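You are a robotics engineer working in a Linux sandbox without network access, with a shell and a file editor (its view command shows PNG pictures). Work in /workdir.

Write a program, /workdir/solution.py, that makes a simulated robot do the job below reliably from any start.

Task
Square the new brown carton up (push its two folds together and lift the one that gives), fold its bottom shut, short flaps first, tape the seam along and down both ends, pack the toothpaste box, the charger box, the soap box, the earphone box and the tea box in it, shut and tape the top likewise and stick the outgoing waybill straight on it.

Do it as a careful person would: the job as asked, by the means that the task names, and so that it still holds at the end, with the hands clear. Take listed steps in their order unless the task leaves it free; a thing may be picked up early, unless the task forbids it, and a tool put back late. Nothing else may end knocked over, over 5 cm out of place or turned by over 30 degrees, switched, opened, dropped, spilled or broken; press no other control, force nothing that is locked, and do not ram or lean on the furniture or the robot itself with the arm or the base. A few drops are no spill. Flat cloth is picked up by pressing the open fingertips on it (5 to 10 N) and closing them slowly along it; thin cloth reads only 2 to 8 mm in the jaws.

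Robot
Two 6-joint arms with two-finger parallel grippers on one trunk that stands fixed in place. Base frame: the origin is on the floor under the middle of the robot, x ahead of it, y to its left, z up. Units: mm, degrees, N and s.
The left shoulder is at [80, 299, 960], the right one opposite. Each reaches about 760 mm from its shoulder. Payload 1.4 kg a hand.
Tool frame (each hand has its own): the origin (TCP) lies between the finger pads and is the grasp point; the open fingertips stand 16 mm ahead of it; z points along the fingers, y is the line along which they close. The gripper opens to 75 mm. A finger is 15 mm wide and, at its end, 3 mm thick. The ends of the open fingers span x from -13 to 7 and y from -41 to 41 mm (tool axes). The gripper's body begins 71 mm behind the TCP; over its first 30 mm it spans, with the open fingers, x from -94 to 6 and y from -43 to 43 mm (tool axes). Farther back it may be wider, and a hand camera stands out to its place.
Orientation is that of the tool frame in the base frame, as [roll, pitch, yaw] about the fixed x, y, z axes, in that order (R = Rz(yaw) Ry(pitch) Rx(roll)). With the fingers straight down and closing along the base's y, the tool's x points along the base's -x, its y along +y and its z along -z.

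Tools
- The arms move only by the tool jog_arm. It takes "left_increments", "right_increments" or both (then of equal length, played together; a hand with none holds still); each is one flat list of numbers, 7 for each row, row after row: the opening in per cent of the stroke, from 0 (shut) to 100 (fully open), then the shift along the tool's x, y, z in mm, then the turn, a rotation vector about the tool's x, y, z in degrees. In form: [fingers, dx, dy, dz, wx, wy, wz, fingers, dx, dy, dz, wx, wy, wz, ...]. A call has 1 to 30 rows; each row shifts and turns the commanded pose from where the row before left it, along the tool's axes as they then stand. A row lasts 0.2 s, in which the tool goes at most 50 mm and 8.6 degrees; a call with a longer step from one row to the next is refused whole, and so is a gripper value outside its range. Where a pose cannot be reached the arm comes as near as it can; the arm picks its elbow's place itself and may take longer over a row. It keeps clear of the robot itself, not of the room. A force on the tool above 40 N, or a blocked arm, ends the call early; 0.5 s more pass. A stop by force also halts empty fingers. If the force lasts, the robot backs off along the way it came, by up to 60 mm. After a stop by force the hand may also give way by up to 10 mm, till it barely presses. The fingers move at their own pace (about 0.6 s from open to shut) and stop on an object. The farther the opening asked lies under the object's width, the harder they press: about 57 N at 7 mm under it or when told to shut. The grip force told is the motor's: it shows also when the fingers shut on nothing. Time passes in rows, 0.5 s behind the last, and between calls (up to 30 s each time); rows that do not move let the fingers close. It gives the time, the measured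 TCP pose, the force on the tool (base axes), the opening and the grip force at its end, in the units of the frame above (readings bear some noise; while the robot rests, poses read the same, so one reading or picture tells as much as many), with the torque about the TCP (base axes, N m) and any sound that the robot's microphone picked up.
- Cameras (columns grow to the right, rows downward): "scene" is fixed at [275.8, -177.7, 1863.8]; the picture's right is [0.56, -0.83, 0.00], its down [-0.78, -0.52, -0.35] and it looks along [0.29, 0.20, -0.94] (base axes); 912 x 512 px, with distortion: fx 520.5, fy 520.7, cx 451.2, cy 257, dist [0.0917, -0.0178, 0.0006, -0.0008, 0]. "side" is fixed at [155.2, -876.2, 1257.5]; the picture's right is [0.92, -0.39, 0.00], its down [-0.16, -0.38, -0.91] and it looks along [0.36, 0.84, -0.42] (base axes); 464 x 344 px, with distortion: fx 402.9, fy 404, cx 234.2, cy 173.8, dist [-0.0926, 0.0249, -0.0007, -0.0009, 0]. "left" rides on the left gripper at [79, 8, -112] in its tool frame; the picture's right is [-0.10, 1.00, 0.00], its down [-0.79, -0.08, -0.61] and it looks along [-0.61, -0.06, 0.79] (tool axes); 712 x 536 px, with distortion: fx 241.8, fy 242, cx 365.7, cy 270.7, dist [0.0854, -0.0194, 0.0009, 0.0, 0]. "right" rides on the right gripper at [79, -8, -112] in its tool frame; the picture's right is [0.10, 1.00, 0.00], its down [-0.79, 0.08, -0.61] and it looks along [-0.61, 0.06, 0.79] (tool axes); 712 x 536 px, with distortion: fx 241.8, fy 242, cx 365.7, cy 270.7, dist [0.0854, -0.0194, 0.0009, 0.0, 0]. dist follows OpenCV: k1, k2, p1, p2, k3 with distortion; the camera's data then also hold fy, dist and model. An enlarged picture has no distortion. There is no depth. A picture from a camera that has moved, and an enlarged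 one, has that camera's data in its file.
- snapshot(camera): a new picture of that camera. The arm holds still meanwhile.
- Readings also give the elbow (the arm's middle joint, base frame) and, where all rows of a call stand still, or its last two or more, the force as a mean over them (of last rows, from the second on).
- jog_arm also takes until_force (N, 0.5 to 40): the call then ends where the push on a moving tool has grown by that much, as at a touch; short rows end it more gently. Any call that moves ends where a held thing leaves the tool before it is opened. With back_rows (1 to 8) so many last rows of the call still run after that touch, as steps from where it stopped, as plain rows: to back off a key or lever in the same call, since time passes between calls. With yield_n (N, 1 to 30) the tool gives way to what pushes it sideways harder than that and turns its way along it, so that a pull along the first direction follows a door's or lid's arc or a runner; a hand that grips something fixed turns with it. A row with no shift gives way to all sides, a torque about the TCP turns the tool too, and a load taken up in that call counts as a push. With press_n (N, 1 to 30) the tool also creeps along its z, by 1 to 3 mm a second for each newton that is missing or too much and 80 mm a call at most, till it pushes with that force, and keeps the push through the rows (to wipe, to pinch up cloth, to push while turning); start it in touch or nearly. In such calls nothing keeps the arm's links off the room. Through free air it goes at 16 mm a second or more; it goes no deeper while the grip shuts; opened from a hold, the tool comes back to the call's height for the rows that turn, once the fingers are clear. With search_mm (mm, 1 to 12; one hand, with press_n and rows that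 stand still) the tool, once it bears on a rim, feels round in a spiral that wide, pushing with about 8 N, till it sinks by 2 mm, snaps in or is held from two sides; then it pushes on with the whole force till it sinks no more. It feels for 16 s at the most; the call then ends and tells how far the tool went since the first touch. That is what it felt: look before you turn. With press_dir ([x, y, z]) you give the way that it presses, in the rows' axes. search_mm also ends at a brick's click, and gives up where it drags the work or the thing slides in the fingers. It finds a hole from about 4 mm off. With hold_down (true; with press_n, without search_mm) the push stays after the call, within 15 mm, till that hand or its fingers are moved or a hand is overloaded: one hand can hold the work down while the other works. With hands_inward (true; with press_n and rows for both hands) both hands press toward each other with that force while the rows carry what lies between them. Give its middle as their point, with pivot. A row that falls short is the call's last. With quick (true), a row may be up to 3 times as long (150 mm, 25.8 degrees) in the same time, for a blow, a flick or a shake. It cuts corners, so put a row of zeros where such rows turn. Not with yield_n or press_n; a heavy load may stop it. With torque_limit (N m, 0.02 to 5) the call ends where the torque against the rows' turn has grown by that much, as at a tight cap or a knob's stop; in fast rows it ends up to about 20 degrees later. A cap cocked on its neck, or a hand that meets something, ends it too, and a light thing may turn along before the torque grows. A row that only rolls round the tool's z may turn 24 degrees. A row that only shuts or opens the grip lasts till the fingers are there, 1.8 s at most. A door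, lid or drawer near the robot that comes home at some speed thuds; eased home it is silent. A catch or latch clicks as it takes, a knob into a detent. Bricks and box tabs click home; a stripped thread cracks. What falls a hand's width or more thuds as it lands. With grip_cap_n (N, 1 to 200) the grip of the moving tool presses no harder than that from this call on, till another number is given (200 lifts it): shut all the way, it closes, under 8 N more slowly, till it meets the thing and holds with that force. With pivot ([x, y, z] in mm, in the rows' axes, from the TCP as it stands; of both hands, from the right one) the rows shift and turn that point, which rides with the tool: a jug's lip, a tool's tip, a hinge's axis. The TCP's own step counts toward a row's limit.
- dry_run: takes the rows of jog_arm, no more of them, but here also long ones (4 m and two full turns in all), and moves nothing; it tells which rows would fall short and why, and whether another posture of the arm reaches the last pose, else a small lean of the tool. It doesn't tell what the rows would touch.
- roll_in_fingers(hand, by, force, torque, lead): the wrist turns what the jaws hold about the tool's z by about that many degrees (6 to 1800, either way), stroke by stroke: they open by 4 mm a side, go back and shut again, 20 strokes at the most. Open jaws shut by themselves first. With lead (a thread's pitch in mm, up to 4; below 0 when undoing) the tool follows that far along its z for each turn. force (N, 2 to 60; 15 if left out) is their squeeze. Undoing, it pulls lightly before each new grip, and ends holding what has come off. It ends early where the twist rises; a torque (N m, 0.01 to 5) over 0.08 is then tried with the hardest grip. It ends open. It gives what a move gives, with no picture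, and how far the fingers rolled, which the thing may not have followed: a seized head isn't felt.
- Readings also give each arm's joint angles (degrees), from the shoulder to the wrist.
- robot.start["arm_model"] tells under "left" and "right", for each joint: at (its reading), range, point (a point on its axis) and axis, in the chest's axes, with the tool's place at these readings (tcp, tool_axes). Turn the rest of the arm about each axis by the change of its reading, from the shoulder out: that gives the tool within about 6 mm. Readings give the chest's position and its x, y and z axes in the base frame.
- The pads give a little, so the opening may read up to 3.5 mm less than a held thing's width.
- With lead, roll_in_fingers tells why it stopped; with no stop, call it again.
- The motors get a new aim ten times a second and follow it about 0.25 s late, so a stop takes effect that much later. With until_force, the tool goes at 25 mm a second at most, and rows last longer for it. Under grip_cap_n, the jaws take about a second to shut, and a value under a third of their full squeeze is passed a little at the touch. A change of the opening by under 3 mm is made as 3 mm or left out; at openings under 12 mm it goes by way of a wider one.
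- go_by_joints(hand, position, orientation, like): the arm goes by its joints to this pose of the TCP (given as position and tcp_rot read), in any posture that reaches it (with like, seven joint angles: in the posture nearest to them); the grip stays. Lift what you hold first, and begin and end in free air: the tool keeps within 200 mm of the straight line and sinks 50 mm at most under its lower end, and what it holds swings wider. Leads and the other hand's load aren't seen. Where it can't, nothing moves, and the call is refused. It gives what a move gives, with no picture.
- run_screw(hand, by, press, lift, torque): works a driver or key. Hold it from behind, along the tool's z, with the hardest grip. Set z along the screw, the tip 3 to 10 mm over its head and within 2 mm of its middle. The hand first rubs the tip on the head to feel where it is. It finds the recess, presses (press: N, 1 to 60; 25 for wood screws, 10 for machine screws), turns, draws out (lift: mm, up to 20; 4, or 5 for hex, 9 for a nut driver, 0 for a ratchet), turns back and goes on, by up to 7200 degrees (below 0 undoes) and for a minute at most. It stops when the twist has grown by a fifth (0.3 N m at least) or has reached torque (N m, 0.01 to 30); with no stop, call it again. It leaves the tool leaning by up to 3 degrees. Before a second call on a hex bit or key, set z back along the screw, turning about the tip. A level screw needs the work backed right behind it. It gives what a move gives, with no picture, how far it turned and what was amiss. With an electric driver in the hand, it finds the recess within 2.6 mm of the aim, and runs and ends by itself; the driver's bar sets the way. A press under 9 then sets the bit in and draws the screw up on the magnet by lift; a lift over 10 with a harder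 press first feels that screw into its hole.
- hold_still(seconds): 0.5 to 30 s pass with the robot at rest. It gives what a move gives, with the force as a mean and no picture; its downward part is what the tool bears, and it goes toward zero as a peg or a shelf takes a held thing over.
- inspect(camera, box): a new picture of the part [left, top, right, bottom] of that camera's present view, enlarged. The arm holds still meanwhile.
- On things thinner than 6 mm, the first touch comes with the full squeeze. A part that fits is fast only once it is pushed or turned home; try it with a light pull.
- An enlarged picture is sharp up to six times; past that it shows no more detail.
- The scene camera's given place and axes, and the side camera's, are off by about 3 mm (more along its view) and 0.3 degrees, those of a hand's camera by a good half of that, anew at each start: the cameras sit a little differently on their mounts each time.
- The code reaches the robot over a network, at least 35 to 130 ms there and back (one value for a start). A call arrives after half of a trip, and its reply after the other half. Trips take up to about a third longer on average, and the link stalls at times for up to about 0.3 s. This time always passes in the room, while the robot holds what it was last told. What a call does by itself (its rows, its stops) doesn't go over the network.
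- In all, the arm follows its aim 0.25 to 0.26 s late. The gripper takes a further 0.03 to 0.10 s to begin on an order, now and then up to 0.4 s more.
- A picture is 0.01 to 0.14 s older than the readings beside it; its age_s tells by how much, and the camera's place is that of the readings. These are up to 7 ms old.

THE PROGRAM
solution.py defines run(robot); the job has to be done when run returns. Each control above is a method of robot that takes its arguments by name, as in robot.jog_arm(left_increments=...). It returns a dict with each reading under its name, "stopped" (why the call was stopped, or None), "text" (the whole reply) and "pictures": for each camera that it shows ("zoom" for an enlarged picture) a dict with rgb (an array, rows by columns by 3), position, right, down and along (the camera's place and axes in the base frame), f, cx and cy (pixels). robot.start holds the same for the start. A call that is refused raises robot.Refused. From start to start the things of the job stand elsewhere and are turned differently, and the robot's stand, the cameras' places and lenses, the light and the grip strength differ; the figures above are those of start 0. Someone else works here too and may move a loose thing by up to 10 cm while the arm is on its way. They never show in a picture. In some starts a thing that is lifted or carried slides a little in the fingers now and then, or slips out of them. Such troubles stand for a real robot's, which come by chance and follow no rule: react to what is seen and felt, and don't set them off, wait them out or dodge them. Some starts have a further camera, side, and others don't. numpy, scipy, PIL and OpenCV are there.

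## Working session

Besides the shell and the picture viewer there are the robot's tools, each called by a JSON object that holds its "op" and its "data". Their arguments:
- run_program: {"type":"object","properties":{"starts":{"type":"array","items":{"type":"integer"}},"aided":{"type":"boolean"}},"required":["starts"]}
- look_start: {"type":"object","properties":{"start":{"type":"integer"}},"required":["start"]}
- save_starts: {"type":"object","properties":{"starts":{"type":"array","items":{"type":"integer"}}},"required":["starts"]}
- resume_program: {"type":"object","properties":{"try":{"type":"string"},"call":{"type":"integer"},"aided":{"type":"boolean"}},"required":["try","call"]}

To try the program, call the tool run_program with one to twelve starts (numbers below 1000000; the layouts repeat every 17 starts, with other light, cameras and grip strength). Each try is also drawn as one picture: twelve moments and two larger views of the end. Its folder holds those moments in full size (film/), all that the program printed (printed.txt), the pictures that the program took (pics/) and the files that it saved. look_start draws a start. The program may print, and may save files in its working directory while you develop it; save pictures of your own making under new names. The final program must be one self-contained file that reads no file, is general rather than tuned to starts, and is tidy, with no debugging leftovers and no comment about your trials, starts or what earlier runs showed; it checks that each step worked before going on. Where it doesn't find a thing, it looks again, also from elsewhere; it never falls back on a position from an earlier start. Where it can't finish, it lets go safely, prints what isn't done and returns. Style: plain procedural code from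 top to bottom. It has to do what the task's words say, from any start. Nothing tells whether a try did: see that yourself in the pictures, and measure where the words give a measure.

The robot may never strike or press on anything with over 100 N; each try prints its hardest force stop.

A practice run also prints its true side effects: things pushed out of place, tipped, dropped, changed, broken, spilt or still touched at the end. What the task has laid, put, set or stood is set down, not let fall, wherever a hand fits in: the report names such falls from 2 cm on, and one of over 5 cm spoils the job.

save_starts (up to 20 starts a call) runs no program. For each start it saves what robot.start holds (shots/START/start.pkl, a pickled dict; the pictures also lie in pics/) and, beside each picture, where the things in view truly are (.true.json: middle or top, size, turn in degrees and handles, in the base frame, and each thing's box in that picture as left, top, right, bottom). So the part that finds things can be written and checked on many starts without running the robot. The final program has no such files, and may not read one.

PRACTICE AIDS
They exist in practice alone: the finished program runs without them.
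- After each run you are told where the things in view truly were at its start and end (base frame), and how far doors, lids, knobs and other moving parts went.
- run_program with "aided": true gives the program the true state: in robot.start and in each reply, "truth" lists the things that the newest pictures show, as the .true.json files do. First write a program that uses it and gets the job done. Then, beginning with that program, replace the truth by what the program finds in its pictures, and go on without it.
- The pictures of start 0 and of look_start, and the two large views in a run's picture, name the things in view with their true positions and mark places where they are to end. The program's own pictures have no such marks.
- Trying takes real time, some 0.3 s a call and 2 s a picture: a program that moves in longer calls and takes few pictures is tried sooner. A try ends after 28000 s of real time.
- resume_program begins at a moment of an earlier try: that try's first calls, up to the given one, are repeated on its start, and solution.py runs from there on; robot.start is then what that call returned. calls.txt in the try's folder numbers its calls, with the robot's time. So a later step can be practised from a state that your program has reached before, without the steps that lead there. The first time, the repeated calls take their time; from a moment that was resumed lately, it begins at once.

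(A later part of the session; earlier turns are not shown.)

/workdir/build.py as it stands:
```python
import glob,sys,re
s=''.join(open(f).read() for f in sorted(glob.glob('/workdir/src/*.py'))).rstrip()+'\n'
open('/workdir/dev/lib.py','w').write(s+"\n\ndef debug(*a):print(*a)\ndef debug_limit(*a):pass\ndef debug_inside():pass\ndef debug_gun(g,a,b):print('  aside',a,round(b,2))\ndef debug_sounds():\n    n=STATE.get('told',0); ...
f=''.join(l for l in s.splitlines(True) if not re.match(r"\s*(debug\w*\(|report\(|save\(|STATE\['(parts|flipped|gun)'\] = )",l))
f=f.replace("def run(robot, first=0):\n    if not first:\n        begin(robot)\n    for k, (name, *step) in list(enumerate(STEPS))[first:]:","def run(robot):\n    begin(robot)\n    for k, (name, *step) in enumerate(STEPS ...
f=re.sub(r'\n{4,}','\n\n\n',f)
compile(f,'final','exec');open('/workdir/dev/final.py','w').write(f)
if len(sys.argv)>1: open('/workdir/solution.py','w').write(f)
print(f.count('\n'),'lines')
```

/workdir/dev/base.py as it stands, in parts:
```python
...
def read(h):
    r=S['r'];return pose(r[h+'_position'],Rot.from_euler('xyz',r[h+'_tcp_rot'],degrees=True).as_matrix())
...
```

```bash
cd /workdir; tail -14 runs/177_start263/log.txt | cut -c1-170; tail -22 runs/177_start263/trace.txt | cut -c1-130; python build.py x && cp solution.py cand_178.py && python -c "import ast;ast.parse(open('solution.py').read())"
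```

```text
  near tea box 0.59 [ 1. -1.] -3
  near feeder 0.6 [-3.  0.] 0
pinch the label 25 (45, 1, 65, -30)
  label [ 2.8 -0.4 -4.4 -0.7  0.   0. ] 0.96 0.92
again: test
  label [ 16.3 -28.4   0.7  -6.9 -12.4   0.7] 0.0 0.06
  near feeder 0.59 [ 4. -1.] 0
pinch the label 37 (45, 1, 65, -30)
  label [ 1.4  2.9 -4.   1.1  0.   0. ] 0.94 0.93
  label [-16.3   5.5  -0.3  27.4  -5.5   6.1] 0.8 0.87
  label [-3.1  1.5 -0.3 13.3 -6.5 15. ] 0.96 0.92
  label [-0.4  0.5 -0.2  3.9 -6.6 15.6] 0.98 0.92
  label [-0.3 -0.8 -0.1  1.  -6.3 15.9] 0.98 0.93
  label [-1.7  0.5 -0.2  0.7 -6.2 16.2] 0.98 0.92
215.2 travel<look_from<find_thing r at [ 265 -409  904] off [1 3 1] give 6 F [ 0  0 -1] gap 0.0 dq [-1 -1  1  0  0  0]
218.9 travel<peel_label<take_label r at [ 214 -416  868] off [ 2  2 -2] give 3 F [ 1 -1  1] gap 34.0 dq [-1  0  1  0 -1 -1]
219.8 settle<peel_label<take_label r at [ 211 -418  871] off [-2  1  1] give 3 F [ 2 -1 -2] gap 34.0 dq [-1 -1  1  0 -1 -1]
220.6 settle<peel_label<take_label r at [ 211 -418  870] off [-2  0  0] give 2 F [2 1 2] gap 34.0 dq [ 0  0  0 -1  0  0]
221.3 settle<peel_label<take_label r at [ 211 -417  870] off [-1  1  0] give 3 F [ 1 -1  1] gap 34.0 dq [ 0  0  0 -1  0  0]
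224.5 follow<peel_label<take_label r at [ 216 -414  826] off [-2 -1 -1] give 3 F [-2  0  1] gap 34.0 dq [ 0  0  0 -1  0  0]
225.3 settle<peel_label<take_label r at [ 218 -411  826] off [0 1 0] give 4 F [ 0 -1  0] gap 34.0 dq [ 0 -1  0  0  0  0]
226.7 follow<peel_label<take_label r at [ 238 -390  829] off [ 2 -1  2] give 2 F [ 0 -3  0] gap 34.0 dq [ 0 -1  1 -1 -1  0]
227.5 settle<peel_label<take_label r at [ 236 -387  823] off [-1  2 -3] give 1 F [-2  2  0] gap 34.0 dq [ 0  0  0  0 -1  0]
228.3 settle<peel_label<take_label r at [ 237 -388  826] off [0 1 0] give 5 F [-1  2 -2] gap 34.0 dq [ 0 -1 -1  0  0  0]
230.1 fingers<peel_label<take_label r at [ 248 -393  842] off [11 -4 16] give 15 F [0 0 7] gap 0.0 dq [ 0  1  2 -2  3  0]
230.9 fingers<peel_label<take_label r at [ 248 -393  842] off [11 -4 16] give 15 F [-1  0  8] gap 0.0 dq [ 0  1  2 -2  3  0]
235.5 follow<peel_label<take_label r at [ 243 -388  938] off [2 0 2] give 3 F [ 0  0 -1] gap 0.0 dq [ 0 -1  0  0  0  0]
240.5 travel<hang_label<h r at [453 -13 934] off [2 0 1] give 4 F [-3 -1  0] gap 0.1 dq [ 0  1 -1  0  0  0]
241.3 settle<hang_label<h r at [449 -14 932] off [-1 -1 -1] give 5 F [-5  0  0] gap 0.1 dq [0 1 0 0 0 0]
242.1 settle<hang_label<h r at [449 -14 930] off [-1 -1 -3] give 4 F [-2  0 -1] gap 0.1 dq [ 0 -1  0  0  0  0]
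242.9 settle<hang_label<h r at [451 -13 934] off [0 0 1] give 8 F [-3  0 -2] gap 0.1 dq [ 0 -1  0 -1  0  0]
246.1 follow<hang_label<h r at [448 -22 932] off [-1 -1 -2] give 3 F [ 6  2 -2] gap 0.1 dq [ 0 -1  1 -1  1  0]
246.9 settle<hang_label<h r at [449 -21 933] off [ 0 -1  0] give 3 F [ 4  1 -2] gap 0.1 dq [ 0 -1  0 -1  1  0]
248.9 follow<hang_label<h r at [444 -22 935] off [0 0 1] give 4 F [ 4  0 -2] gap 0.2 dq [ 0 -1  1 -1  1  0]
250.1 follow<hang_label<h r at [442 -22 934] off [ 0 -1  0] give 5 F [ 4  0 -2] gap 0.2 dq [ 1 -1  0 -1  1  0]
251.0 follow<hang_label<h r at [440 -21 934] off [-1 -1  0] give 5 F [4 0 0] gap 0.1 dq [ 0 -1  0 -1  1  0]
2664 lines
```

{"op": "run_program", "data": {"starts": [271,272,273,274,275,276,277,278,279,280,281,282]}}

```text
start 271: the program ran to its end; ended at 1789 s after 1134 calls; force stops 0; side effects: none; picture: runs/178_start271/film.png
truly, at the start (base frame, mm): new brown carton middle [500.0, 110.0, 752.0], turned -90.0 degrees; toothpaste box middle [378.0, 442.0, 767.0], turned -103.0 degrees; new brown carton inside top [455.0, 110.0, 828.0], turned -90.0 degrees; charger box middle [420.0, 312.0, 767.0], turned 28.0 degrees; soap box middle [568.0, 400.0, 765.0], turned 120.0 degrees; earphone box middle [683.0, 219.0, 764.0], turned 124.0 degrees; tea box middle [666.0, 398.0, 770.0], turned -55.0 degrees; outgoing waybill middle [490.0, -405.0, 825.0], turned -90.0 degrees; new brown carton back bottom flap middle [411.0, -40.0, 761.0], turned to 0.0 degrees (shut 90.0, open 0.0); new brown carton left bottom flap middle [415.0, 145.0, 758.0], turned to 0.0 degrees (shut 90.0, open 0.0); new brown carton right bottom flap middle [415.0, -75.0, 754.0], turned to -0.0 degrees (shut 90.0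, open 0.0); new brown carton front bottom flap middle [411.0, 110.0, 752.0], turned to 0.0 degrees (shut 90.0, open 0.0); new brown carton left wall middle [500.0, 145.0, 758.0], turned to 2.0 degrees (shut 90.0, open 0.0); new brown carton back wall middle [500.0, -40.0, 761.0], turned to 178.0 degrees (shut 90.0, open 0.0); new brown carton right wall middle [500.0, -75.0, 754.0], turned to 2.0 degrees (shut 90.0, open 0.0); door lever middle [189.0, 572.0, 1021.0], turned to -0.0 degrees (shut 0.0, open 40.0)
truly, at the end (base frame, mm): new brown carton middle [509.0, -5.0, 802.0], turned -131.0 degrees; toothpaste box middle [467.0, 8.0, 774.0], turned 49.0 degrees; new brown carton inside top [450.0, 45.0, 758.0], turned -131.0 degrees; charger box middle [443.0, 82.0, 773.0], turned -129.0 degrees; soap box middle [386.0, 13.0, 772.0], turned 50.0 degrees; earphone box middle [389.0, 24.0, 801.0], turned -128.0 degrees; tea box middle [459.0, 11.0, 811.0], turned 50.0 degrees; outgoing waybill middle [479.0, 21.0, 855.0], turned -39.0 degrees; door lever middle [189.0, 572.0, 1021.0], turned to -0.0 degrees (shut 0.0, open 40.0); new brown carton back wall middle [392.0, 95.0, 802.0], turned to 90.0 degrees (shut 90.0, open 0.0); new brown carton back top flap middle [421.0, 71.0, 853.0], turned to 89.7 degrees (shut 90.0, open 0.0); new brown carton right wall middle [377.0, -39.0, 802.0], turned to 90.0 degrees (shut 90.0, open 0.0); new brown carton right top flap middle [402.0, -11.0, 849.0], turned to 90.0 degrees (shut 90.0, open 0.0); new brown carton left top flap middle [498.0, 101.0, 849.0], turned to 90.0 degrees (shut 90.0, open 0.0); door middle [-100.0, 572.0, 999.0], turned to 0.0 degrees (shut 0.0, open 100.0); label feeder middle [526.0, -405.0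, 787.0], turned -90.0 degrees
truly, parts that move: new brown carton back bottom flap turns from 90 (shut) to 0 (open) degrees: 0 at the start, -10.2 to 90.4 on the way, 90 at the end; new brown carton left bottom flap turns from 90 (shut) to 0 (open) degrees: 0 at the start, -0.4 to 150.7 on the way, 89.7 at the end; new brown carton right bottom flap turns from 90 (shut) to 0 (open) degrees: -0 at the start, -0 to 139.6 on the way, 89.7 at the end; new brown carton front bottom flap turns from 90 (shut) to 0 (open) degrees: 0 at the start, 0 to 90.4 on the way, 90 at the end; new brown carton left wall turns from 90 (shut) to 0 (open) degrees: 2 at the start, 2 to 105.9 on the way, 90 at the end; new brown carton back wall turns from 90 (shut) to 0 (open) degrees: 178 at the start, 45 to 178 on the way, 90 at the end; new brown carton right wall turns from 90 (shut) to 0 (open) degrees: 2 at the start, 2 to 135 on the way, 90 at the end; door lever turns from 0 (shut) to 40 (open) degrees: -0 at the start, -0 to -0 on the way, -0 at the end
Done.

start 272: the program ran to its end; ended at 1897 s after 1165 calls; force stops 0; side effects: none; picture: runs/178_start272/film.png
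truly, at the start (base frame, mm): new brown carton middle [505.0, 99.0, 752.0], turned -68.0 degrees; toothpaste box middle [484.0, 305.0, 767.0], turned -7.0 degrees; new brown carton inside top [463.0, 82.0, 828.0], turned -68.0 degrees; charger box middle [617.0, 342.0, 767.0], turned -9.0 degrees; soap box middle [493.0, 398.0, 765.0], turned 154.0 degrees; earphone box middle [725.0, 379.0, 764.0], turned 6.0 degrees; tea box middle [676.0, 196.0, 770.0], turned 105.0 degrees; outgoing waybill middle [545.0, -448.0, 825.0], turned -69.0 degrees; new brown carton front bottom flap middle [422.0, 66.0, 752.0], turned to 0.0 degrees (shut 90.0, open 0.0); new brown carton left bottom flap middle [413.0, 100.0, 758.0], turned to 0.0 degrees (shut 90.0, open 0.0); new brown carton back bottom flap middle [478.0, -74.0, 761.0], turned to 0.0 degrees (shut 90.0, open 0.0); new brown carton left wall middle [492.0, 131.0, 758.0], turned to 2.0 degrees (shut 90.0, open 0.0); new brown carton right bottom flap middle [495.0, -105.0, 754.0], turned to -0.0 degrees (shut 90.0, open 0.0); door lever middle [189.0, 572.0, 1021.0], turned to -0.0 degrees (shut 0.0, open 40.0); new brown carton left top flap middle [571.0, 163.0, 758.0], turned to 0.0 degrees (shut 90.0, open 0.0); new brown carton back wall middle [560.0, -41.0, 761.0], turned to 178.0 degrees (shut 90.0, open 0.0)
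truly, at the end (base frame, mm): new brown carton middle [510.0, -4.0, 802.0], turned -130.0 degrees; toothpaste box middle [466.0, 3.0, 774.0], turned -129.0 degrees; new brown carton inside top [451.0, 46.0, 758.0], turned -130.0 degrees; charger box middle [437.0, 74.0, 773.0], turned 54.0 degrees; soap box middle [384.0, 9.0, 772.0], turned 50.0 degrees; earphone box middle [392.0, 25.0, 802.0], turned -130.0 degrees; tea box middle [460.0, 6.0, 811.0], turned -131.0 degrees; outgoing waybill middle [480.0, 21.0, 855.0], turned -38.0 degrees; door lever middle [189.0, 572.0, 1021.0], turned to -0.0 degrees (shut 0.0, open 40.0); new brown carton back wall middle [390.0, 93.0, 802.0], turned to 91.2 degrees (shut 90.0, open 0.0); new brown carton back top flap middle [420.0, 69.0, 853.0], turned to 89.6 degrees (shut 90.0, open 0.0); new brown carton right wall middle [378.0, -41.0, 802.0], turned to 88.8 degrees (shut 90.0, open 0.0); new brown carton right top flap middle [402.0, -11.0, 849.0], turned to 90.0 degrees (shut 90.0, open 0.0); new brown carton left top flap middle [498.0, 101.0, 849.0], turned to 90.6 degrees (shut 90.0, open 0.0); door middle [-100.0, 572.0, 999.0], turned to 0.0 degrees (shut 0.0, open 100.0); new brown carton back bottom flap middle [420.0, 69.0, 752.0], turned to 90.0 degrees (shut 90.0, open 0.0)
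truly, parts that move: new brown carton front bottom flap turns from 90 (shut) to 0 (open) degrees: 0 at the start, 0 to 90.4 on the way, 90 at the end; new brown carton left bottom flap turns from 90 (shut) to 0 (open) degrees: 0 at the start, -0.3 to 150.4 on the way, 89.7 at the end; new brown carton back bottom flap turns from 90 (shut) to 0 (open) degrees: 0 at the start, -11.2 to 90.4 on the way, 90 at the end; new brown carton left wall turns from 90 (shut) to 0 (open) degrees: 2 at the start, 2 to 106.6 on the way, 88.8 at the end; new brown carton right bottom flap turns from 90 (shut) to 0 (open) degrees: -0 at the start, -0.2 to 149.5 on the way, 89.7 at the end; door lever turns from 0 (shut) to 40 (open) degrees: -0 at the start, -0 to -0 on the way, -0 at the end; new brown carton left top flap turns from 90 (shut) to 0 (open) degrees: 0 at the start, 0 to 150 on the way, 90.6 at the end; new brown carton back wall turns from 90 (shut) to 0 (open) degrees: 178 at the start, 45 to 178 on the way, 91.2 at the end
Done.

start 273: the program ran to its end; ended at 1825 s after 1125 calls; force stops 1, the hardest at 40 N; side effects: none; picture: runs/178_start273/film.png
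truly, at the start (base frame, mm): toothpaste box middle [337.0, 377.0, 767.0], turned -102.0 degrees; new brown carton inside top [498.0, 149.0, 828.0], turned -103.0 degrees; charger box middle [432.0, 334.0, 767.0], turned -159.0 degrees; soap box middle [501.0, 439.0, 765.0], turned 71.0 degrees; earphone box middle [554.0, 339.0, 764.0], turned 0.0 degrees; tea box middle [604.0, 479.0, 770.0], turned -55.0 degrees; outgoing waybill middle [537.0, -392.0, 825.0], turned -95.0 degrees; new brown carton back bottom flap middle [422.0, 13.0, 761.0], turned to 0.0 degrees (shut 90.0, open 0.0); new brown carton right bottom flap middle [418.0, -22.0, 754.0], turned to -0.0 degrees (shut 90.0, open 0.0); new brown carton left bottom flap middle [467.0, 192.0, 758.0], turned to 0.0 degrees (shut 90.0, open 0.0); new brown carton front bottom flap middle [455.0, 159.0, 752.0], turned to 0.0 degrees (shut 90.0, open 0.0); new brown carton back wall middle [509.0, -7.0, 761.0], turned to 178.0 degrees (shut 90.0, open 0.0); new brown carton left wall middle [549.0, 174.0, 758.0], turned to 2.0 degrees (shut 90.0, open 0.0); new brown carton left top flap middle [632.0, 155.0, 758.0], turned to 0.0 degrees (shut 90.0, open 0.0); new brown carton back top flap middle [596.0, -26.0, 761.0], turned to 0.0 degrees (shut 90.0, open 0.0); blue tape gun middle [524.0, -218.0, 779.0], turned -2.0 degrees
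truly, at the end (base frame, mm): new brown carton middle [469.0, -8.0, 802.0], turned -131.0 degrees; toothpaste box middle [425.0, 0.0, 774.0], turned -132.0 degrees; new brown carton inside top [412.0, 43.0, 758.0], turned -131.0 degrees; charger box middle [403.0, 74.0, 773.0], turned 51.0 degrees; soap box middle [350.0, 14.0, 772.0], turned -133.0 degrees; earphone box middle [350.0, 16.0, 801.0], turned -131.0 degrees; tea box middle [423.0, 4.0, 811.0], turned -131.0 degrees; outgoing waybill middle [439.0, 17.0, 855.0], turned -41.0 degrees; new brown carton back wall middle [354.0, 94.0, 802.0], turned to 90.0 degrees (shut 90.0, open 0.0); new brown carton back top flap middle [383.0, 69.0, 853.0], turned to 89.7 degrees (shut 90.0, open 0.0); new brown carton right wall middle [338.0, -41.0, 802.0], turned to 90.0 degrees (shut 90.0, open 0.0); new brown carton right top flap middle [363.0, -13.0, 849.0], turned to 90.0 degrees (shut 90.0, open 0.0); new brown carton left top flap middle [460.0, 99.0, 848.0], turned to 91.2 degrees (shut 90.0, open 0.0); new brown carton back bottom flap middle [383.0, 69.0, 752.0], turned to 90.0 degrees (shut 90.0, open 0.0); new brown carton left wall middle [485.0, 127.0, 802.0], turned to 90.0 degrees (shut 90.0, open 0.0); new brown carton front top flap middle [441.0, 17.0, 853.0], turned to 90.3 degrees (shut 90.0, open 0.0)
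truly, parts that move: new brown carton back bottom flap turns from 90 (shut) to 0 (open) degrees: 0 at the start, -10.9 to 90.4 on the way, 90 at the end; new brown carton right bottom flap turns from 90 (shut) to 0 (open) degrees: -0 at the start, -0.4 to 145.2 on the way, 89.7 at the end; new brown carton left bottom flap turns from 90 (shut) to 0 (open) degrees: 0 at the start, 0 to 150.2 on the way, 89.7 at the end; new brown carton front bottom flap turns from 90 (shut) to 0 (open) degrees: 0 at the start, 0 to 90.4 on the way, 90 at the end; new brown carton back wall turns from 90 (shut) to 0 (open) degrees: 178 at the start, 45 to 178 on the way, 90 at the end; new brown carton left wall turns from 90 (shut) to 0 (open) degrees: 2 at the start, 2 to 109.1 on the way, 90 at the end; new brown carton left top flap turns from 90 (shut) to 0 (open) degrees: 0 at the start, 0 to 150.6 on the way, 91.2 at the end; new brown carton back top flap turns from 90 (shut) to 0 (open) degrees: 0 at the start, -8 to 90.4 on the way, 89.7 at the end
Done.

start 274: the program ran to its end; ended at 1562 s after 1006 calls; force stops 1, the hardest at 41 N; side effects: none; picture: runs/178_start274/film.png
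truly, at the start (base frame, mm): new brown carton middle [509.0, 150.0, 752.0], turned -91.0 degrees; toothpaste box middle [387.0, 363.0, 767.0], turned 108.0 degrees; new brown carton inside top [465.0, 152.0, 828.0], turned -91.0 degrees; charger box middle [661.0, 464.0, 767.0], turned -62.0 degrees; soap box middle [537.0, 459.0, 765.0], turned -123.0 degrees; earphone box middle [710.0, 148.0, 764.0], turned 177.0 degrees; tea box middle [566.0, 330.0, 770.0], turned 38.0 degrees; outgoing waybill middle [380.0, -389.0, 825.0], turned -87.0 degrees; new brown carton back bottom flap middle [417.0, 3.0, 761.0], turned to 0.0 degrees (shut 90.0, open 0.0); new brown carton right bottom flap middle [420.0, -32.0, 754.0], turned to -0.0 degrees (shut 90.0, open 0.0); new brown carton front bottom flap middle [421.0, 153.0, 752.0], turned to 0.0 degrees (shut 90.0, open 0.0); new brown carton back wall middle [506.0, 1.0, 761.0], turned to 178.0 degrees (shut 90.0, open 0.0); new brown carton right wall middle [505.0, -35.0, 754.0], turned to 2.0 degrees (shut 90.0, open 0.0); new brown carton left bottom flap middle [425.0, 188.0, 758.0], turned to 0.0 degrees (shut 90.0, open 0.0); door lever middle [189.0, 622.0, 1021.0], turned to -0.0 degrees (shut 0.0, open 40.0); new brown carton left wall middle [510.0, 186.0, 758.0], turned to 2.0 degrees (shut 90.0, open 0.0)
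truly, at the end (base frame, mm): new brown carton middle [472.0, 457.0, 802.0], turned 2.0 degrees; toothpaste box middle [492.0, 435.0, 774.0], turned 2.0 degrees; new brown carton inside top [475.0, 380.0, 758.0], turned 2.0 degrees; charger box middle [450.0, 388.0, 773.0], turned 2.0 degrees; soap box middle [537.0, 391.0, 772.0], turned -178.0 degrees; earphone box middle [495.0, 412.0, 805.0], turned -89.0 degrees; tea box middle [545.0, 486.0, 770.0], turned 2.0 degrees; outgoing waybill middle [380.0, -389.0, 825.0], turned -87.0 degrees; new brown carton left top flap middle [361.0, 376.0, 887.0], turned to -1.2 degrees (shut 90.0, open 0.0); new brown carton left wall middle [362.0, 376.0, 802.0], turned to 90.9 degrees (shut 90.0, open 0.0); new brown carton back top flap middle [475.0, 303.0, 891.0], turned to 0.2 degrees (shut 90.0, open 0.0); door lever middle [189.0, 622.0, 1021.0], turned to -0.0 degrees (shut 0.0, open 40.0); label feeder middle [416.0, -387.0, 787.0], turned -87.0 degrees; new brown carton left bottom flap middle [400.0, 377.0, 756.0], turned to 89.7 degrees (shut 90.0, open 0.0); new brown carton front top flap middle [472.0, 458.0, 891.0], turned to -1.4 degrees (shut 90.0, open 0.0); new brown carton back wall middle [475.0, 303.0, 803.0], turned to 89.1 degrees (shut 90.0, open 0.0)
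truly, parts that move: new brown carton back bottom flap turns from 90 (shut) to 0 (open) degrees: 0 at the start, -10.6 to 90.4 on the way, 89.9 at the end; new brown carton right bottom flap turns from 90 (shut) to 0 (open) degrees: -0 at the start, -0.2 to 150.5 on the way, 89.7 at the end; new brown carton front bottom flap turns from 90 (shut) to 0 (open) degrees: 0 at the start, 0 to 90.5 on the way, 89.9 at the end; new brown carton back wall turns from 90 (shut) to 0 (open) degrees: 178 at the start, 45 to 178 on the way, 89.1 at the end; new brown carton right wall turns from 90 (shut) to 0 (open) degrees: 2 at the start, 2 to 135 on the way, 90.9 at the end; new brown carton left bottom flap turns from 90 (shut) to 0 (open) degrees: 0 at the start, 0 to 150.1 on the way, 89.7 at the end; door lever turns from 0 (shut) to 40 (open) degrees: -0 at the start, -0 to -0 on the way, -0 at the end; new brown carton left wall turns from 90 (shut) to 0 (open) degrees: 2 at the start, 2 to 111.1 on the way, 90.9 at the end
Stopped: no room to pinch a flap. Not done: pack the earphone box; pack the tea box; fold the left top flap; fold the right top flap; fold the long top flaps; tape the top; lay the tape gun down again; put the tape gun back; lay the waybill on; rub the waybill down; have the waybill straight

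start 275: the program ran to its end; ended at 1820 s after 1152 calls; force stops 0; side effects: none; picture: runs/178_start275/film.png
truly, at the start (base frame, mm): new brown carton middle [364.0, 23.0, 752.0], turned -71.0 degrees; toothpaste box middle [408.0, 337.0, 767.0], turned 174.0 degrees; new brown carton inside top [322.0, 9.0, 828.0], turned -71.0 degrees; charger box middle [341.0, 250.0, 767.0], turned -30.0 degrees; soap box middle [429.0, 431.0, 765.0], turned 87.0 degrees; earphone box middle [642.0, 289.0, 764.0], turned 58.0 degrees; tea box middle [592.0, 41.0, 770.0], turned 61.0 degrees; outgoing waybill middle [311.0, -490.0, 825.0], turned -94.0 degrees; new brown carton front bottom flap middle [280.0, -5.0, 752.0], turned to 0.0 degrees (shut 90.0, open 0.0); new brown carton left bottom flap middle [273.0, 29.0, 758.0], turned to 0.0 degrees (shut 90.0, open 0.0); new brown carton back bottom flap middle [329.0, -147.0, 761.0], turned to 0.0 degrees (shut 90.0, open 0.0); new brown carton left wall middle [353.0, 56.0, 758.0], turned to 2.0 degrees (shut 90.0, open 0.0); new brown carton right bottom flap middle [344.0, -179.0, 754.0], turned to -0.0 degrees (shut 90.0, open 0.0); new brown carton back wall middle [413.0, -119.0, 761.0], turned to 178.0 degrees (shut 90.0, open 0.0); new brown carton left top flap middle [433.0, 84.0, 758.0], turned to 0.0 degrees (shut 90.0, open 0.0); new brown carton front top flap middle [448.0, 52.0, 752.0], turned to 0.0 degrees (shut 90.0, open 0.0)
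truly, at the end (base frame, mm): new brown carton middle [471.0, -21.0, 802.0], turned -130.0 degrees; toothpaste box middle [425.0, -11.0, 774.0], turned 49.0 degrees; new brown carton inside top [412.0, 28.0, 758.0], turned -130.0 degrees; charger box middle [404.0, 67.0, 773.0], turned 52.0 degrees; soap box middle [347.0, -1.0, 772.0], turned -132.0 degrees; earphone box middle [351.0, 6.0, 801.0], turned 50.0 degrees; tea box middle [419.0, -8.0, 811.0], turned 50.0 degrees; outgoing waybill middle [442.0, 5.0, 855.0], turned -40.0 degrees; door lever middle [89.0, 522.0, 1021.0], turned to -0.0 degrees (shut 0.0, open 40.0); label feeder middle [347.0, -492.0, 787.0], turned -94.0 degrees; new brown carton back wall middle [354.0, 78.0, 802.0], turned to 90.0 degrees (shut 90.0, open 0.0); new brown carton back top flap middle [383.0, 53.0, 853.0], turned to 89.6 degrees (shut 90.0, open 0.0); new brown carton right wall middle [340.0, -57.0, 802.0], turned to 90.0 degrees (shut 90.0, open 0.0); new brown carton right top flap middle [365.0, -28.0, 849.0], turned to 90.0 degrees (shut 90.0, open 0.0); blue tape gun middle [453.0, -286.0, 779.0], turned 10.0 degrees; new brown carton left top flap middle [460.0, 85.0, 849.0], turned to 90.0 degrees (shut 90.0, open 0.0)
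truly, parts that move: new brown carton front bottom flap turns from 90 (shut) to 0 (open) degrees: 0 at the start, 0 to 90.3 on the way, 90 at the end; new brown carton left bottom flap turns from 90 (shut) to 0 (open) degrees: 0 at the start, -1.6 to 149.9 on the way, 89.7 at the end; new brown carton back bottom flap turns from 90 (shut) to 0 (open) degrees: 0 at the start, -11.3 to 90.3 on the way, 90 at the end; new brown carton left wall turns from 90 (shut) to 0 (open) degrees: 2 at the start, 2 to 108 on the way, 90 at the end; new brown carton right bottom flap turns from 90 (shut) to 0 (open) degrees: -0 at the start, -0 to 137.3 on the way, 89.7 at the end; new brown carton back wall turns from 90 (shut) to 0 (open) degrees: 178 at the start, 45 to 178 on the way, 90 at the end; new brown carton left top flap turns from 90 (shut) to 0 (open) degrees: 0 at the start, 0 to 138.7 on the way, 90 at the end; new brown carton front top flap turns from 90 (shut) to 0 (open) degrees: 0 at the start, -10.7 to 90.3 on the way, 90.3 at the end
Done.

start 276: the program ran to its end; ended at 1838 s after 1187 calls; force stops 0; side effects: none; picture: runs/178_start276/film.png
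truly, at the start (base frame, mm): new brown carton middle [405.0, 90.0, 752.0], turned -77.0 degrees; toothpaste box middle [390.0, 443.0, 767.0], turned 91.0 degrees; new brown carton inside top [362.0, 80.0, 828.0], turned -77.0 degrees; charger box middle [570.0, 260.0, 767.0], turned -102.0 degrees; soap box middle [353.0, 283.0, 765.0], turned 115.0 degrees; earphone box middle [509.0, 402.0, 764.0], turned 91.0 degrees; tea box middle [612.0, 418.0, 770.0], turned -145.0 degrees; outgoing waybill middle [386.0, -434.0, 825.0], turned -78.0 degrees; new brown carton back bottom flap middle [353.0, -76.0, 761.0], turned to 0.0 degrees (shut 90.0, open 0.0); new brown carton front bottom flap middle [319.0, 69.0, 752.0], turned to 0.0 degrees (shut 90.0, open 0.0); new brown carton left bottom flap middle [314.0, 104.0, 758.0], turned to 0.0 degrees (shut 90.0, open 0.0); new brown carton right bottom flap middle [365.0, -110.0, 754.0], turned to -0.0 degrees (shut 90.0, open 0.0); new brown carton back wall middle [440.0, -56.0, 761.0], turned to 178.0 degrees (shut 90.0, open 0.0); new brown carton left wall middle [397.0, 124.0, 758.0], turned to 2.0 degrees (shut 90.0, open 0.0); new brown carton right wall middle [448.0, -90.0, 754.0], turned to 2.0 degrees (shut 90.0, open 0.0); new brown carton left top flap middle [479.0, 144.0, 758.0], turned to 0.0 degrees (shut 90.0, open 0.0)
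truly, at the end (base frame, mm): new brown carton middle [480.0, -10.0, 802.0], turned -129.0 degrees; toothpaste box middle [438.0, 1.0, 774.0], turned -129.0 degrees; new brown carton inside top [421.0, 38.0, 758.0], turned -129.0 degrees; charger box middle [406.0, 70.0, 773.0], turned 54.0 degrees; soap box middle [356.0, 2.0, 772.0], turned 53.0 degrees; earphone box middle [360.0, 14.0, 801.0], turned -129.0 degrees; tea box middle [432.0, 2.0, 811.0], turned -128.0 degrees; outgoing waybill middle [447.0, 13.0, 855.0], turned -40.0 degrees; door lever middle [89.0, 572.0, 1021.0], turned to -0.0 degrees (shut 0.0, open 40.0); label feeder middle [421.0, -426.0, 787.0], turned -78.0 degrees; new brown carton back wall middle [361.0, 87.0, 802.0], turned to 90.1 degrees (shut 90.0, open 0.0); new brown carton back top flap middle [390.0, 63.0, 853.0], turned to 89.7 degrees (shut 90.0, open 0.0); new brown carton right wall middle [350.0, -48.0, 802.0], turned to 89.9 degrees (shut 90.0, open 0.0); new brown carton right top flap middle [374.0, -19.0, 849.0], turned to 90.0 degrees (shut 90.0, open 0.0); blue tape gun middle [464.0, -241.0, 779.0], turned 14.0 degrees; new brown carton left top flap middle [467.0, 95.0, 849.0], turned to 90.6 degrees (shut 90.0, open 0.0)
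truly, parts that move: new brown carton back bottom flap turns from 90 (shut) to 0 (open) degrees: 0 at the start, -9.9 to 90.4 on the way, 90 at the end; new brown carton front bottom flap turns from 90 (shut) to 0 (open) degrees: 0 at the start, 0 to 90.4 on the way, 90 at the end; new brown carton left bottom flap turns from 90 (shut) to 0 (open) degrees: 0 at the start, 0 to 150.2 on the way, 89.7 at the end; new brown carton right bottom flap turns from 90 (shut) to 0 (open) degrees: -0 at the start, -0 to 149.4 on the way, 89.7 at the end; new brown carton back wall turns from 90 (shut) to 0 (open) degrees: 178 at the start, 45 to 178 on the way, 90.1 at the end; new brown carton left wall turns from 90 (shut) to 0 (open) degrees: 2 at the start, 2 to 105.3 on the way, 89.9 at the end; new brown carton right wall turns from 90 (shut) to 0 (open) degrees: 2 at the start, 2 to 135 on the way, 89.9 at the end; new brown carton left top flap turns from 90 (shut) to 0 (open) degrees: 0 at the start, 0 to 150 on the way, 90.6 at the end
Done.

start 277: the program ran to its end; ended at 1840 s after 1143 calls; force stops 0; side effects: none; picture: runs/178_start277/film.png
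truly, at the start (base frame, mm): new brown carton middle [350.0, 60.0, 752.0], turned -90.0 degrees; toothpaste box middle [250.0, 403.0, 767.0], turned -106.0 degrees; new brown carton inside top [305.0, 60.0, 828.0], turned -90.0 degrees; charger box middle [538.0, 76.0, 767.0], turned -22.0 degrees; soap box middle [374.0, 387.0, 765.0], turned 83.0 degrees; earphone box middle [506.0, 279.0, 764.0], turned 173.0 degrees; tea box middle [236.0, 237.0, 770.0], turned -86.0 degrees; outgoing waybill middle [340.0, -455.0, 825.0], turned -90.0 degrees; new brown carton back bottom flap middle [261.0, -90.0, 761.0], turned to 0.0 degrees (shut 90.0, open 0.0); new brown carton back wall middle [350.0, -90.0, 761.0], turned to 178.0 degrees (shut 90.0, open 0.0); new brown carton front bottom flap middle [261.0, 60.0, 752.0], turned to 0.0 degrees (shut 90.0, open 0.0); new brown carton right bottom flap middle [265.0, -125.0, 754.0], turned to -0.0 degrees (shut 90.0, open 0.0); new brown carton left bottom flap middle [265.0, 95.0, 758.0], turned to 0.0 degrees (shut 90.0, open 0.0); new brown carton right wall middle [350.0, -125.0, 754.0], turned to 2.0 degrees (shut 90.0, open 0.0); new brown carton left wall middle [350.0, 95.0, 758.0], turned to 2.0 degrees (shut 90.0, open 0.0); new brown carton back top flap middle [439.0, -90.0, 761.0], turned to 0.0 degrees (shut 90.0, open 0.0)
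truly, at the end (base frame, mm): new brown carton middle [481.0, -12.0, 802.0], turned -128.0 degrees; toothpaste box middle [431.0, 0.0, 774.0], turned -129.0 degrees; new brown carton inside top [421.0, 36.0, 758.0], turned -128.0 degrees; charger box middle [401.0, 69.0, 773.0], turned -125.0 degrees; soap box middle [354.0, 5.0, 772.0], turned -126.0 degrees; earphone box middle [355.0, 13.0, 801.0], turned 53.0 degrees; tea box middle [431.0, 9.0, 811.0], turned 52.0 degrees; outgoing waybill middle [449.0, 10.0, 855.0], turned -36.0 degrees; door lever middle [39.0, 522.0, 1021.0], turned to -0.0 degrees (shut 0.0, open 40.0); blue tape gun middle [377.0, -311.0, 779.0], turned 10.0 degrees; label feeder middle [376.0, -455.0, 787.0], turned -90.0 degrees; new brown carton back wall middle [360.0, 83.0, 802.0], turned to 90.4 degrees (shut 90.0, open 0.0); new brown carton back top flap middle [390.0, 59.0, 853.0], turned to 89.7 degrees (shut 90.0, open 0.0); new brown carton right wall middle [351.0, -52.0, 802.0], turned to 89.6 degrees (shut 90.0, open 0.0); new brown carton right top flap middle [374.0, -22.0, 849.0], turned to 90.0 degrees (shut 90.0, open 0.0); new brown carton left top flap middle [466.0, 93.0, 849.0], turned to 90.0 degrees (shut 90.0, open 0.0)
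truly, parts that move: new brown carton back bottom flap turns from 90 (shut) to 0 (open) degrees: 0 at the start, -10.1 to 90.4 on the way, 90 at the end; new brown carton back wall turns from 90 (shut) to 0 (open) degrees: 178 at the start, 45 to 178 on the way, 90.4 at the end; new brown carton front bottom flap turns from 90 (shut) to 0 (open) degrees: 0 at the start, -0.1 to 90.4 on the way, 90 at the end; new brown carton right bottom flap turns from 90 (shut) to 0 (open) degrees: -0 at the start, -0 to 146.7 on the way, 89.7 at the end; new brown carton left bottom flap turns from 90 (shut) to 0 (open) degrees: 0 at the start, 0 to 148.8 on the way, 89.7 at the end; new brown carton right wall turns from 90 (shut) to 0 (open) degrees: 2 at the start, 2 to 135 on the way, 89.6 at the end; new brown carton left wall turns from 90 (shut) to 0 (open) degrees: 2 at the start, 2 to 111.5 on the way, 89.6 at the end; new brown carton back top flap turns from 90 (shut) to 0 (open) degrees: 0 at the start, -6.3 to 90.3 on the way, 89.7 at the end
Done.

start 278: the program ran to its end; ended at 1884 s after 1243 calls; force stops 0; side effects: none; picture: runs/178_start278/film.png
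truly, at the start (base frame, mm): new brown carton middle [407.0, 63.0, 752.0], turned -73.0 degrees; toothpaste box middle [563.0, 280.0, 767.0], turned -107.0 degrees; new brown carton inside top [364.0, 50.0, 828.0], turned -73.0 degrees; charger box middle [656.0, 434.0, 767.0], turned 131.0 degrees; soap box middle [689.0, 286.0, 765.0], turned 119.0 degrees; earphone box middle [406.0, 430.0, 764.0], turned 159.0 degrees; tea box middle [399.0, 265.0, 770.0], turned -89.0 degrees; outgoing waybill middle [353.0, -494.0, 825.0], turned -83.0 degrees; label feeder middle [388.0, -490.0, 787.0], turned -83.0 degrees; blue tape gun middle [480.0, -325.0, 779.0], turned -3.0 degrees; door lever middle [139.0, 522.0, 1021.0], turned to -0.0 degrees (shut 0.0, open 40.0); new brown carton left wall middle [397.0, 96.0, 758.0], turned to 2.0 degrees (shut 90.0, open 0.0); new brown carton left bottom flap middle [315.0, 72.0, 758.0], turned to 0.0 degrees (shut 90.0, open 0.0); new brown carton left top flap middle [478.0, 121.0, 758.0], turned to 0.0 degrees (shut 90.0, open 0.0); new brown carton front bottom flap middle [322.0, 37.0, 752.0], turned to 0.0 degrees (shut 90.0, open 0.0); new brown carton right bottom flap middle [379.0, -139.0, 754.0], turned to -0.0 degrees (shut 90.0, open 0.0)
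truly, at the end (base frame, mm): new brown carton middle [481.0, -14.0, 802.0], turned -129.0 degrees; toothpaste box middle [432.0, -6.0, 774.0], turned 52.0 degrees; new brown carton inside top [422.0, 34.0, 758.0], turned -129.0 degrees; charger box middle [411.0, 69.0, 773.0], turned 53.0 degrees; soap box middle [358.0, 3.0, 772.0], turned 52.0 degrees; earphone box middle [362.0, 12.0, 801.0], turned 52.0 degrees; tea box middle [433.0, 0.0, 811.0], turned 52.0 degrees; outgoing waybill middle [451.0, 11.0, 855.0], turned -38.0 degrees; door lever middle [139.0, 522.0, 1021.0], turned to -0.0 degrees (shut 0.0, open 40.0); new brown carton back wall middle [362.0, 83.0, 802.0], turned to 90.2 degrees (shut 90.0, open 0.0); new brown carton back top flap middle [392.0, 59.0, 853.0], turned to 89.7 degrees (shut 90.0, open 0.0); label feeder middle [388.0, -490.0, 787.0], turned -83.0 degrees; new brown carton right wall middle [351.0, -52.0, 802.0], turned to 89.8 degrees (shut 90.0, open 0.0); new brown carton right top flap middle [375.0, -23.0, 849.0], turned to 90.0 degrees (shut 90.0, open 0.0); new brown carton left top flap middle [468.0, 91.0, 849.0], turned to 90.0 degrees (shut 90.0, open 0.0); blue tape gun middle [473.0, -325.0, 779.0], turned -2.0 degrees
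truly, parts that move: door lever turns from 0 (shut) to 40 (open) degrees: -0 at the start, -0 to -0 on the way, -0 at the end; new brown carton left wall turns from 90 (shut) to 0 (open) degrees: 2 at the start, 2 to 107.5 on the way, 89.8 at the end; new brown carton left bottom flap turns from 90 (shut) to 0 (open) degrees: 0 at the start, -0.3 to 149.7 on the way, 89.7 at the end; new brown carton left top flap turns from 90 (shut) to 0 (open) degrees: 0 at the start, -1.5 to 150.7 on the way, 90 at the end; new brown carton front bottom flap turns from 90 (shut) to 0 (open) degrees: 0 at the start, 0 to 90.3 on the way, 90 at the end; new brown carton right bottom flap turns from 90 (shut) to 0 (open) degrees: -0 at the start, -0.4 to 147.6 on the way, 89.7 at the end; new brown carton back bottom flap turns from 90 (shut) to 0 (open) degrees: 0 at the start, -10.2 to 90.3 on the way, 90 at the end; new brown carton front top flap turns from 90 (shut) to 0 (open) degrees: 0 at the start, -10 to 90.3 on the way, 90.3 at the end
Done.

start 279: the program ran to its end; ended at 1657 s after 1044 calls; force stops 1, the hardest at 40 N; side effects: none; picture: runs/178_start279/film.png
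truly, at the start (base frame, mm): new brown carton middle [351.0, 118.0, 752.0], turned -98.0 degrees; toothpaste box middle [257.0, 386.0, 767.0], turned 73.0 degrees; new brown carton inside top [307.0, 124.0, 828.0], turned -98.0 degrees; charger box middle [368.0, 294.0, 767.0], turned 155.0 degrees; soap box middle [396.0, 424.0, 765.0], turned -115.0 degrees; earphone box middle [592.0, 277.0, 764.0], turned -49.0 degrees; tea box middle [546.0, 425.0, 770.0], turned 71.0 degrees; outgoing waybill middle [471.0, -422.0, 825.0], turned -103.0 degrees; new brown carton back bottom flap middle [242.0, -18.0, 761.0], turned to 0.0 degrees (shut 90.0, open 0.0); new brown carton back wall middle [330.0, -31.0, 761.0], turned to 178.0 degrees (shut 90.0, open 0.0); new brown carton right bottom flap middle [241.0, -53.0, 754.0], turned to -0.0 degrees (shut 90.0, open 0.0); new brown carton front bottom flap middle [263.0, 130.0, 752.0], turned to 0.0 degrees (shut 90.0, open 0.0); new brown carton back top flap middle [418.0, -43.0, 761.0], turned to 0.0 degrees (shut 90.0, open 0.0); new brown carton left bottom flap middle [272.0, 165.0, 758.0], turned to 0.0 degrees (shut 90.0, open 0.0); new brown carton right top flap middle [409.0, -77.0, 754.0], turned to -0.0 degrees (shut 90.0, open 0.0); new brown carton left wall middle [356.0, 153.0, 758.0], turned to 2.0 degrees (shut 90.0, open 0.0)
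truly, at the end (base frame, mm): new brown carton middle [475.0, -7.0, 802.0], turned -128.0 degrees; toothpaste box middle [431.0, 0.0, 774.0], turned -128.0 degrees; new brown carton inside top [415.0, 40.0, 758.0], turned -128.0 degrees; charger box middle [396.0, 69.0, 773.0], turned -124.0 degrees; soap box middle [350.0, 3.0, 772.0], turned 52.0 degrees; earphone box middle [351.0, 11.0, 801.0], turned -128.0 degrees; tea box middle [428.0, 6.0, 811.0], turned -129.0 degrees; outgoing waybill middle [445.0, 17.0, 855.0], turned -38.0 degrees; blue tape gun middle [370.0, -251.0, 779.0], turned 6.0 degrees; door lever middle [39.0, 572.0, 1021.0], turned to -0.0 degrees (shut 0.0, open 40.0); new brown carton back wall middle [351.0, 84.0, 802.0], turned to 92.0 degrees (shut 90.0, open 0.0); new brown carton back top flap middle [381.0, 60.0, 853.0], turned to 89.6 degrees (shut 90.0, open 0.0); new brown carton right wall middle [344.0, -49.0, 802.0], turned to 88.0 degrees (shut 90.0, open 0.0); new brown carton right top flap middle [367.0, -19.0, 849.0], turned to 90.0 degrees (shut 90.0, open 0.0); new brown carton left top flap middle [460.0, 96.0, 849.0], turned to 90.0 degrees (shut 90.0, open 0.0); new brown carton left wall middle [482.0, 126.0, 802.0], turned to 88.0 degrees (shut 90.0, open 0.0)
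truly, parts that move: new brown carton back bottom flap turns from 90 (shut) to 0 (open) degrees: 0 at the start, -11.5 to 90.4 on the way, 90 at the end; new brown carton back wall turns from 90 (shut) to 0 (open) degrees: 178 at the start, 45 to 178 on the way, 92 at the end; new brown carton right bottom flap turns from 90 (shut) to 0 (open) degrees: -0 at the start, -0.6 to 145.4 on the way, 89.7 at the end; new brown carton front bottom flap turns from 90 (shut) to 0 (open) degrees: 0 at the start, -0.3 to 90.4 on the way, 90 at the end; new brown carton back top flap turns from 90 (shut) to 0 (open) degrees: 0 at the start, -10.3 to 90.3 on the way, 89.6 at the end; new brown carton left bottom flap turns from 90 (shut) to 0 (open) degrees: 0 at the start, 0 to 150.7 on the way, 89.7 at the end; new brown carton right top flap turns from 90 (shut) to 0 (open) degrees: -0 at the start, -1.2 to 94.3 on the way, 90 at the end; new brown carton left wall turns from 90 (shut) to 0 (open) degrees: 2 at the start, 2 to 104.1 on the way, 88 at the end
Done.

start 280: the program ran to its end; ended at 1594 s after 981 calls; force stops 0; side effects: none; picture: runs/178_start280/film.png
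truly, at the start (base frame, mm): new brown carton middle [366.0, 127.0, 752.0], turned -100.0 degrees; toothpaste box middle [290.0, 407.0, 767.0], turned 111.0 degrees; new brown carton inside top [322.0, 135.0, 829.0], turned -100.0 degrees; charger box middle [392.0, 398.0, 767.0], turned -82.0 degrees; soap box middle [471.0, 513.0, 765.0], turned 105.0 degrees; earphone box middle [586.0, 467.0, 764.0], turned 48.0 degrees; tea box middle [513.0, 292.0, 770.0], turned 4.0 degrees; outgoing waybill middle [274.0, -366.0, 825.0], turned -85.0 degrees; new brown carton back bottom flap middle [252.0, -4.0, 761.0], turned to 0.0 degrees (shut 90.0, open 0.0); new brown carton back wall middle [339.0, -20.0, 761.0], turned to 178.0 degrees (shut 90.0, open 0.0); new brown carton right bottom flap middle [249.0, -40.0, 754.0], turned to -0.0 degrees (shut 90.0, open 0.0); new brown carton right wall middle [333.0, -55.0, 754.0], turned to 2.0 degrees (shut 90.0, open 0.0); new brown carton front bottom flap middle [278.0, 143.0, 752.0], turned to -0.0 degrees (shut 90.0, open 0.0); new brown carton back top flap middle [426.0, -36.0, 761.0], turned to 0.0 degrees (shut 90.0, open 0.0); new brown carton left bottom flap middle [288.0, 177.0, 758.0], turned to 0.0 degrees (shut 90.0, open 0.0); new brown carton right top flap middle [416.0, -70.0, 754.0], turned to -0.0 degrees (shut 90.0, open 0.0)
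truly, at the end (base frame, mm): new brown carton middle [481.0, -9.0, 802.0], turned -129.0 degrees; toothpaste box middle [442.0, 2.0, 774.0], turned -128.0 degrees; new brown carton inside top [421.0, 39.0, 758.0], turned -129.0 degrees; charger box middle [412.0, 76.0, 773.0], turned 54.0 degrees; soap box middle [365.0, 8.0, 772.0], turned -127.0 degrees; earphone box middle [364.0, 13.0, 801.0], turned -128.0 degrees; tea box middle [435.0, 3.0, 811.0], turned -128.0 degrees; outgoing waybill middle [449.0, 13.0, 855.0], turned -37.0 degrees; label feeder middle [319.0, -352.0, 787.0], turned -90.0 degrees; new brown carton back wall middle [360.0, 86.0, 802.0], turned to 90.5 degrees (shut 90.0, open 0.0); new brown carton back top flap middle [390.0, 62.0, 853.0], turned to 89.7 degrees (shut 90.0, open 0.0); new brown carton right wall middle [351.0, -49.0, 802.0], turned to 89.5 degrees (shut 90.0, open 0.0); blue tape gun middle [439.0, -217.0, 779.0], turned -2.0 degrees; door lever middle [39.0, 622.0, 1021.0], turned to -0.0 degrees (shut 0.0, open 40.0); new brown carton right top flap middle [375.0, -19.0, 849.0], turned to 90.0 degrees (shut 90.0, open 0.0); new brown carton left top flap middle [467.0, 96.0, 849.0], turned to 90.0 degrees (shut 90.0, open 0.0)
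truly, parts that move: new brown carton back bottom flap turns from 90 (shut) to 0 (open) degrees: 0 at the start, -10.8 to 90.4 on the way, 90 at the end; new brown carton back wall turns from 90 (shut) to 0 (open) degrees: 178 at the start, 45 to 178 on the way, 90.5 at the end; new brown carton right bottom flap turns from 90 (shut) to 0 (open) degrees: -0 at the start, -0 to 145.5 on the way, 89.7 at the end; new brown carton right wall turns from 90 (shut) to 0 (open) degrees: 2 at the start, 2 to 135 on the way, 89.5 at the end; new brown carton front bottom flap turns from 90 (shut) to 0 (open) degrees: -0 at the start, -0 to 90.4 on the way, 90 at the end; new brown carton back top flap turns from 90 (shut) to 0 (open) degrees: 0 at the start, -1.4 to 90.3 on the way, 89.7 at the end; new brown carton left bottom flap turns from 90 (shut) to 0 (open) degrees: 0 at the start, 0 to 150 on the way, 89.7 at the end; new brown carton right top flap turns from 90 (shut) to 0 (open) degrees: -0 at the start, -0 to 101.7 on the way, 90 at the end
Done.

start 281: the program ran to its end; ended at 1945 s after 1312 calls; force stops 0; side effects: none; picture: runs/178_start281/film.png
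truly, at the start (base frame, mm): new brown carton middle [302.0, 110.0, 752.0], turned -77.0 degrees; toothpaste box middle [207.0, 385.0, 767.0], turned 70.0 degrees; new brown carton inside top [259.0, 100.0, 828.0], turned -77.0 degrees; charger box middle [523.0, 171.0, 767.0], turned -101.0 degrees; soap box middle [308.0, 459.0, 765.0], turned -104.0 degrees; earphone box middle [311.0, 332.0, 764.0], turned 179.0 degrees; tea box middle [420.0, 348.0, 770.0], turned 105.0 degrees; outgoing waybill middle [217.0, -445.0, 825.0], turned -86.0 degrees; new brown carton back wall middle [335.0, -36.0, 761.0], turned to 178.0 degrees (shut 90.0, open 0.0); new brown carton back bottom flap middle [249.0, -56.0, 761.0], turned to 0.0 degrees (shut 90.0, open 0.0); new brown carton right bottom flap middle [260.0, -89.0, 754.0], turned to -0.0 degrees (shut 90.0, open 0.0); new brown carton front bottom flap middle [216.0, 90.0, 752.0], turned to 0.0 degrees (shut 90.0, open 0.0); new brown carton back top flap middle [422.0, -17.0, 761.0], turned to 0.0 degrees (shut 90.0, open 0.0); new brown carton left bottom flap middle [212.0, 126.0, 758.0], turned to 0.0 degrees (shut 90.0, open 0.0); new brown carton left wall middle [295.0, 144.0, 758.0], turned to 2.0 degrees (shut 90.0, open 0.0); new brown carton right top flap middle [426.0, -52.0, 754.0], turned to -0.0 degrees (shut 90.0, open 0.0)
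truly, at the end (base frame, mm): new brown carton middle [484.0, -6.0, 802.0], turned -129.0 degrees; toothpaste box middle [439.0, 4.0, 774.0], turned 51.0 degrees; new brown carton inside top [424.0, 42.0, 758.0], turned -129.0 degrees; charger box middle [409.0, 77.0, 773.0], turned -125.0 degrees; soap box middle [358.0, 5.0, 772.0], turned 54.0 degrees; earphone box middle [362.0, 22.0, 801.0], turned -129.0 degrees; tea box middle [434.0, 9.0, 811.0], turned -128.0 degrees; outgoing waybill middle [450.0, 20.0, 855.0], turned -37.0 degrees; label feeder middle [253.0, -442.0, 787.0], turned -86.0 degrees; blue tape gun middle [338.0, -263.0, 779.0], turned 0.0 degrees; new brown carton back wall middle [363.0, 89.0, 802.0], turned to 90.5 degrees (shut 90.0, open 0.0); new brown carton back top flap middle [393.0, 65.0, 853.0], turned to 89.7 degrees (shut 90.0, open 0.0); new brown carton right wall middle [354.0, -46.0, 802.0], turned to 89.5 degrees (shut 90.0, open 0.0); new brown carton right top flap middle [377.0, -16.0, 849.0], turned to 90.0 degrees (shut 90.0, open 0.0); new brown carton left top flap middle [469.0, 99.0, 848.0], turned to 91.1 degrees (shut 90.0, open 0.0); new brown carton left wall middle [493.0, 129.0, 802.0], turned to 89.5 degrees (shut 90.0, open 0.0)
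truly, parts that move: new brown carton back wall turns from 90 (shut) to 0 (open) degrees: 178 at the start, 45 to 178 on the way, 90.5 at the end; new brown carton back bottom flap turns from 90 (shut) to 0 (open) degrees: 0 at the start, -13 to 90.4 on the way, 90 at the end; new brown carton right bottom flap turns from 90 (shut) to 0 (open) degrees: -0 at the start, -0.3 to 144.9 on the way, 89.7 at the end; new brown carton front bottom flap turns from 90 (shut) to 0 (open) degrees: 0 at the start, -0.6 to 90.4 on the way, 90 at the end; new brown carton back top flap turns from 90 (shut) to 0 (open) degrees: 0 at the start, -6.2 to 90.4 on the way, 89.7 at the end; new brown carton left bottom flap turns from 90 (shut) to 0 (open) degrees: 0 at the start, -1.4 to 150 on the way, 89.7 at the end; new brown carton left wall turns from 90 (shut) to 0 (open) degrees: 2 at the start, 2 to 107 on the way, 89.5 at the end; new brown carton right top flap turns from 90 (shut) to 0 (open) degrees: -0 at the start, -0.2 to 99 on the way, 90 at the end
Done.

start 282: the program ran to its end; ended at 1903 s after 1197 calls; force stops 0; side effects: none; picture: runs/178_start282/film.png
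truly, at the start (base frame, mm): new brown carton middle [478.0, 118.0, 752.0], turned -89.0 degrees; toothpaste box middle [331.0, 329.0, 767.0], turned -89.0 degrees; new brown carton inside top [433.0, 118.0, 828.0], turned -89.0 degrees; charger box middle [673.0, 205.0, 767.0], turned 64.0 degrees; soap box middle [715.0, 365.0, 765.0], turned 126.0 degrees; earphone box middle [451.0, 366.0, 764.0], turned -98.0 degrees; tea box middle [541.0, 412.0, 770.0], turned -83.0 degrees; outgoing waybill middle [457.0, -440.0, 825.0], turned -91.0 degrees; new brown carton back bottom flap middle [391.0, -33.0, 761.0], turned to 0.0 degrees (shut 90.0, open 0.0); new brown carton right bottom flap middle [395.0, -68.0, 754.0], turned to -0.0 degrees (shut 90.0, open 0.0); new brown carton front bottom flap middle [389.0, 117.0, 752.0], turned to 0.0 degrees (shut 90.0, open 0.0); new brown carton left bottom flap middle [392.0, 152.0, 758.0], turned to 0.0 degrees (shut 90.0, open 0.0); new brown carton back wall middle [480.0, -31.0, 761.0], turned to 178.0 degrees (shut 90.0, open 0.0); new brown carton right wall middle [480.0, -67.0, 754.0], turned to 2.0 degrees (shut 90.0, open 0.0); door lever middle [139.0, 572.0, 1021.0], turned to -0.0 degrees (shut 0.0, open 40.0); new brown carton left wall middle [477.0, 154.0, 758.0], turned to 2.0 degrees (shut 90.0, open 0.0)
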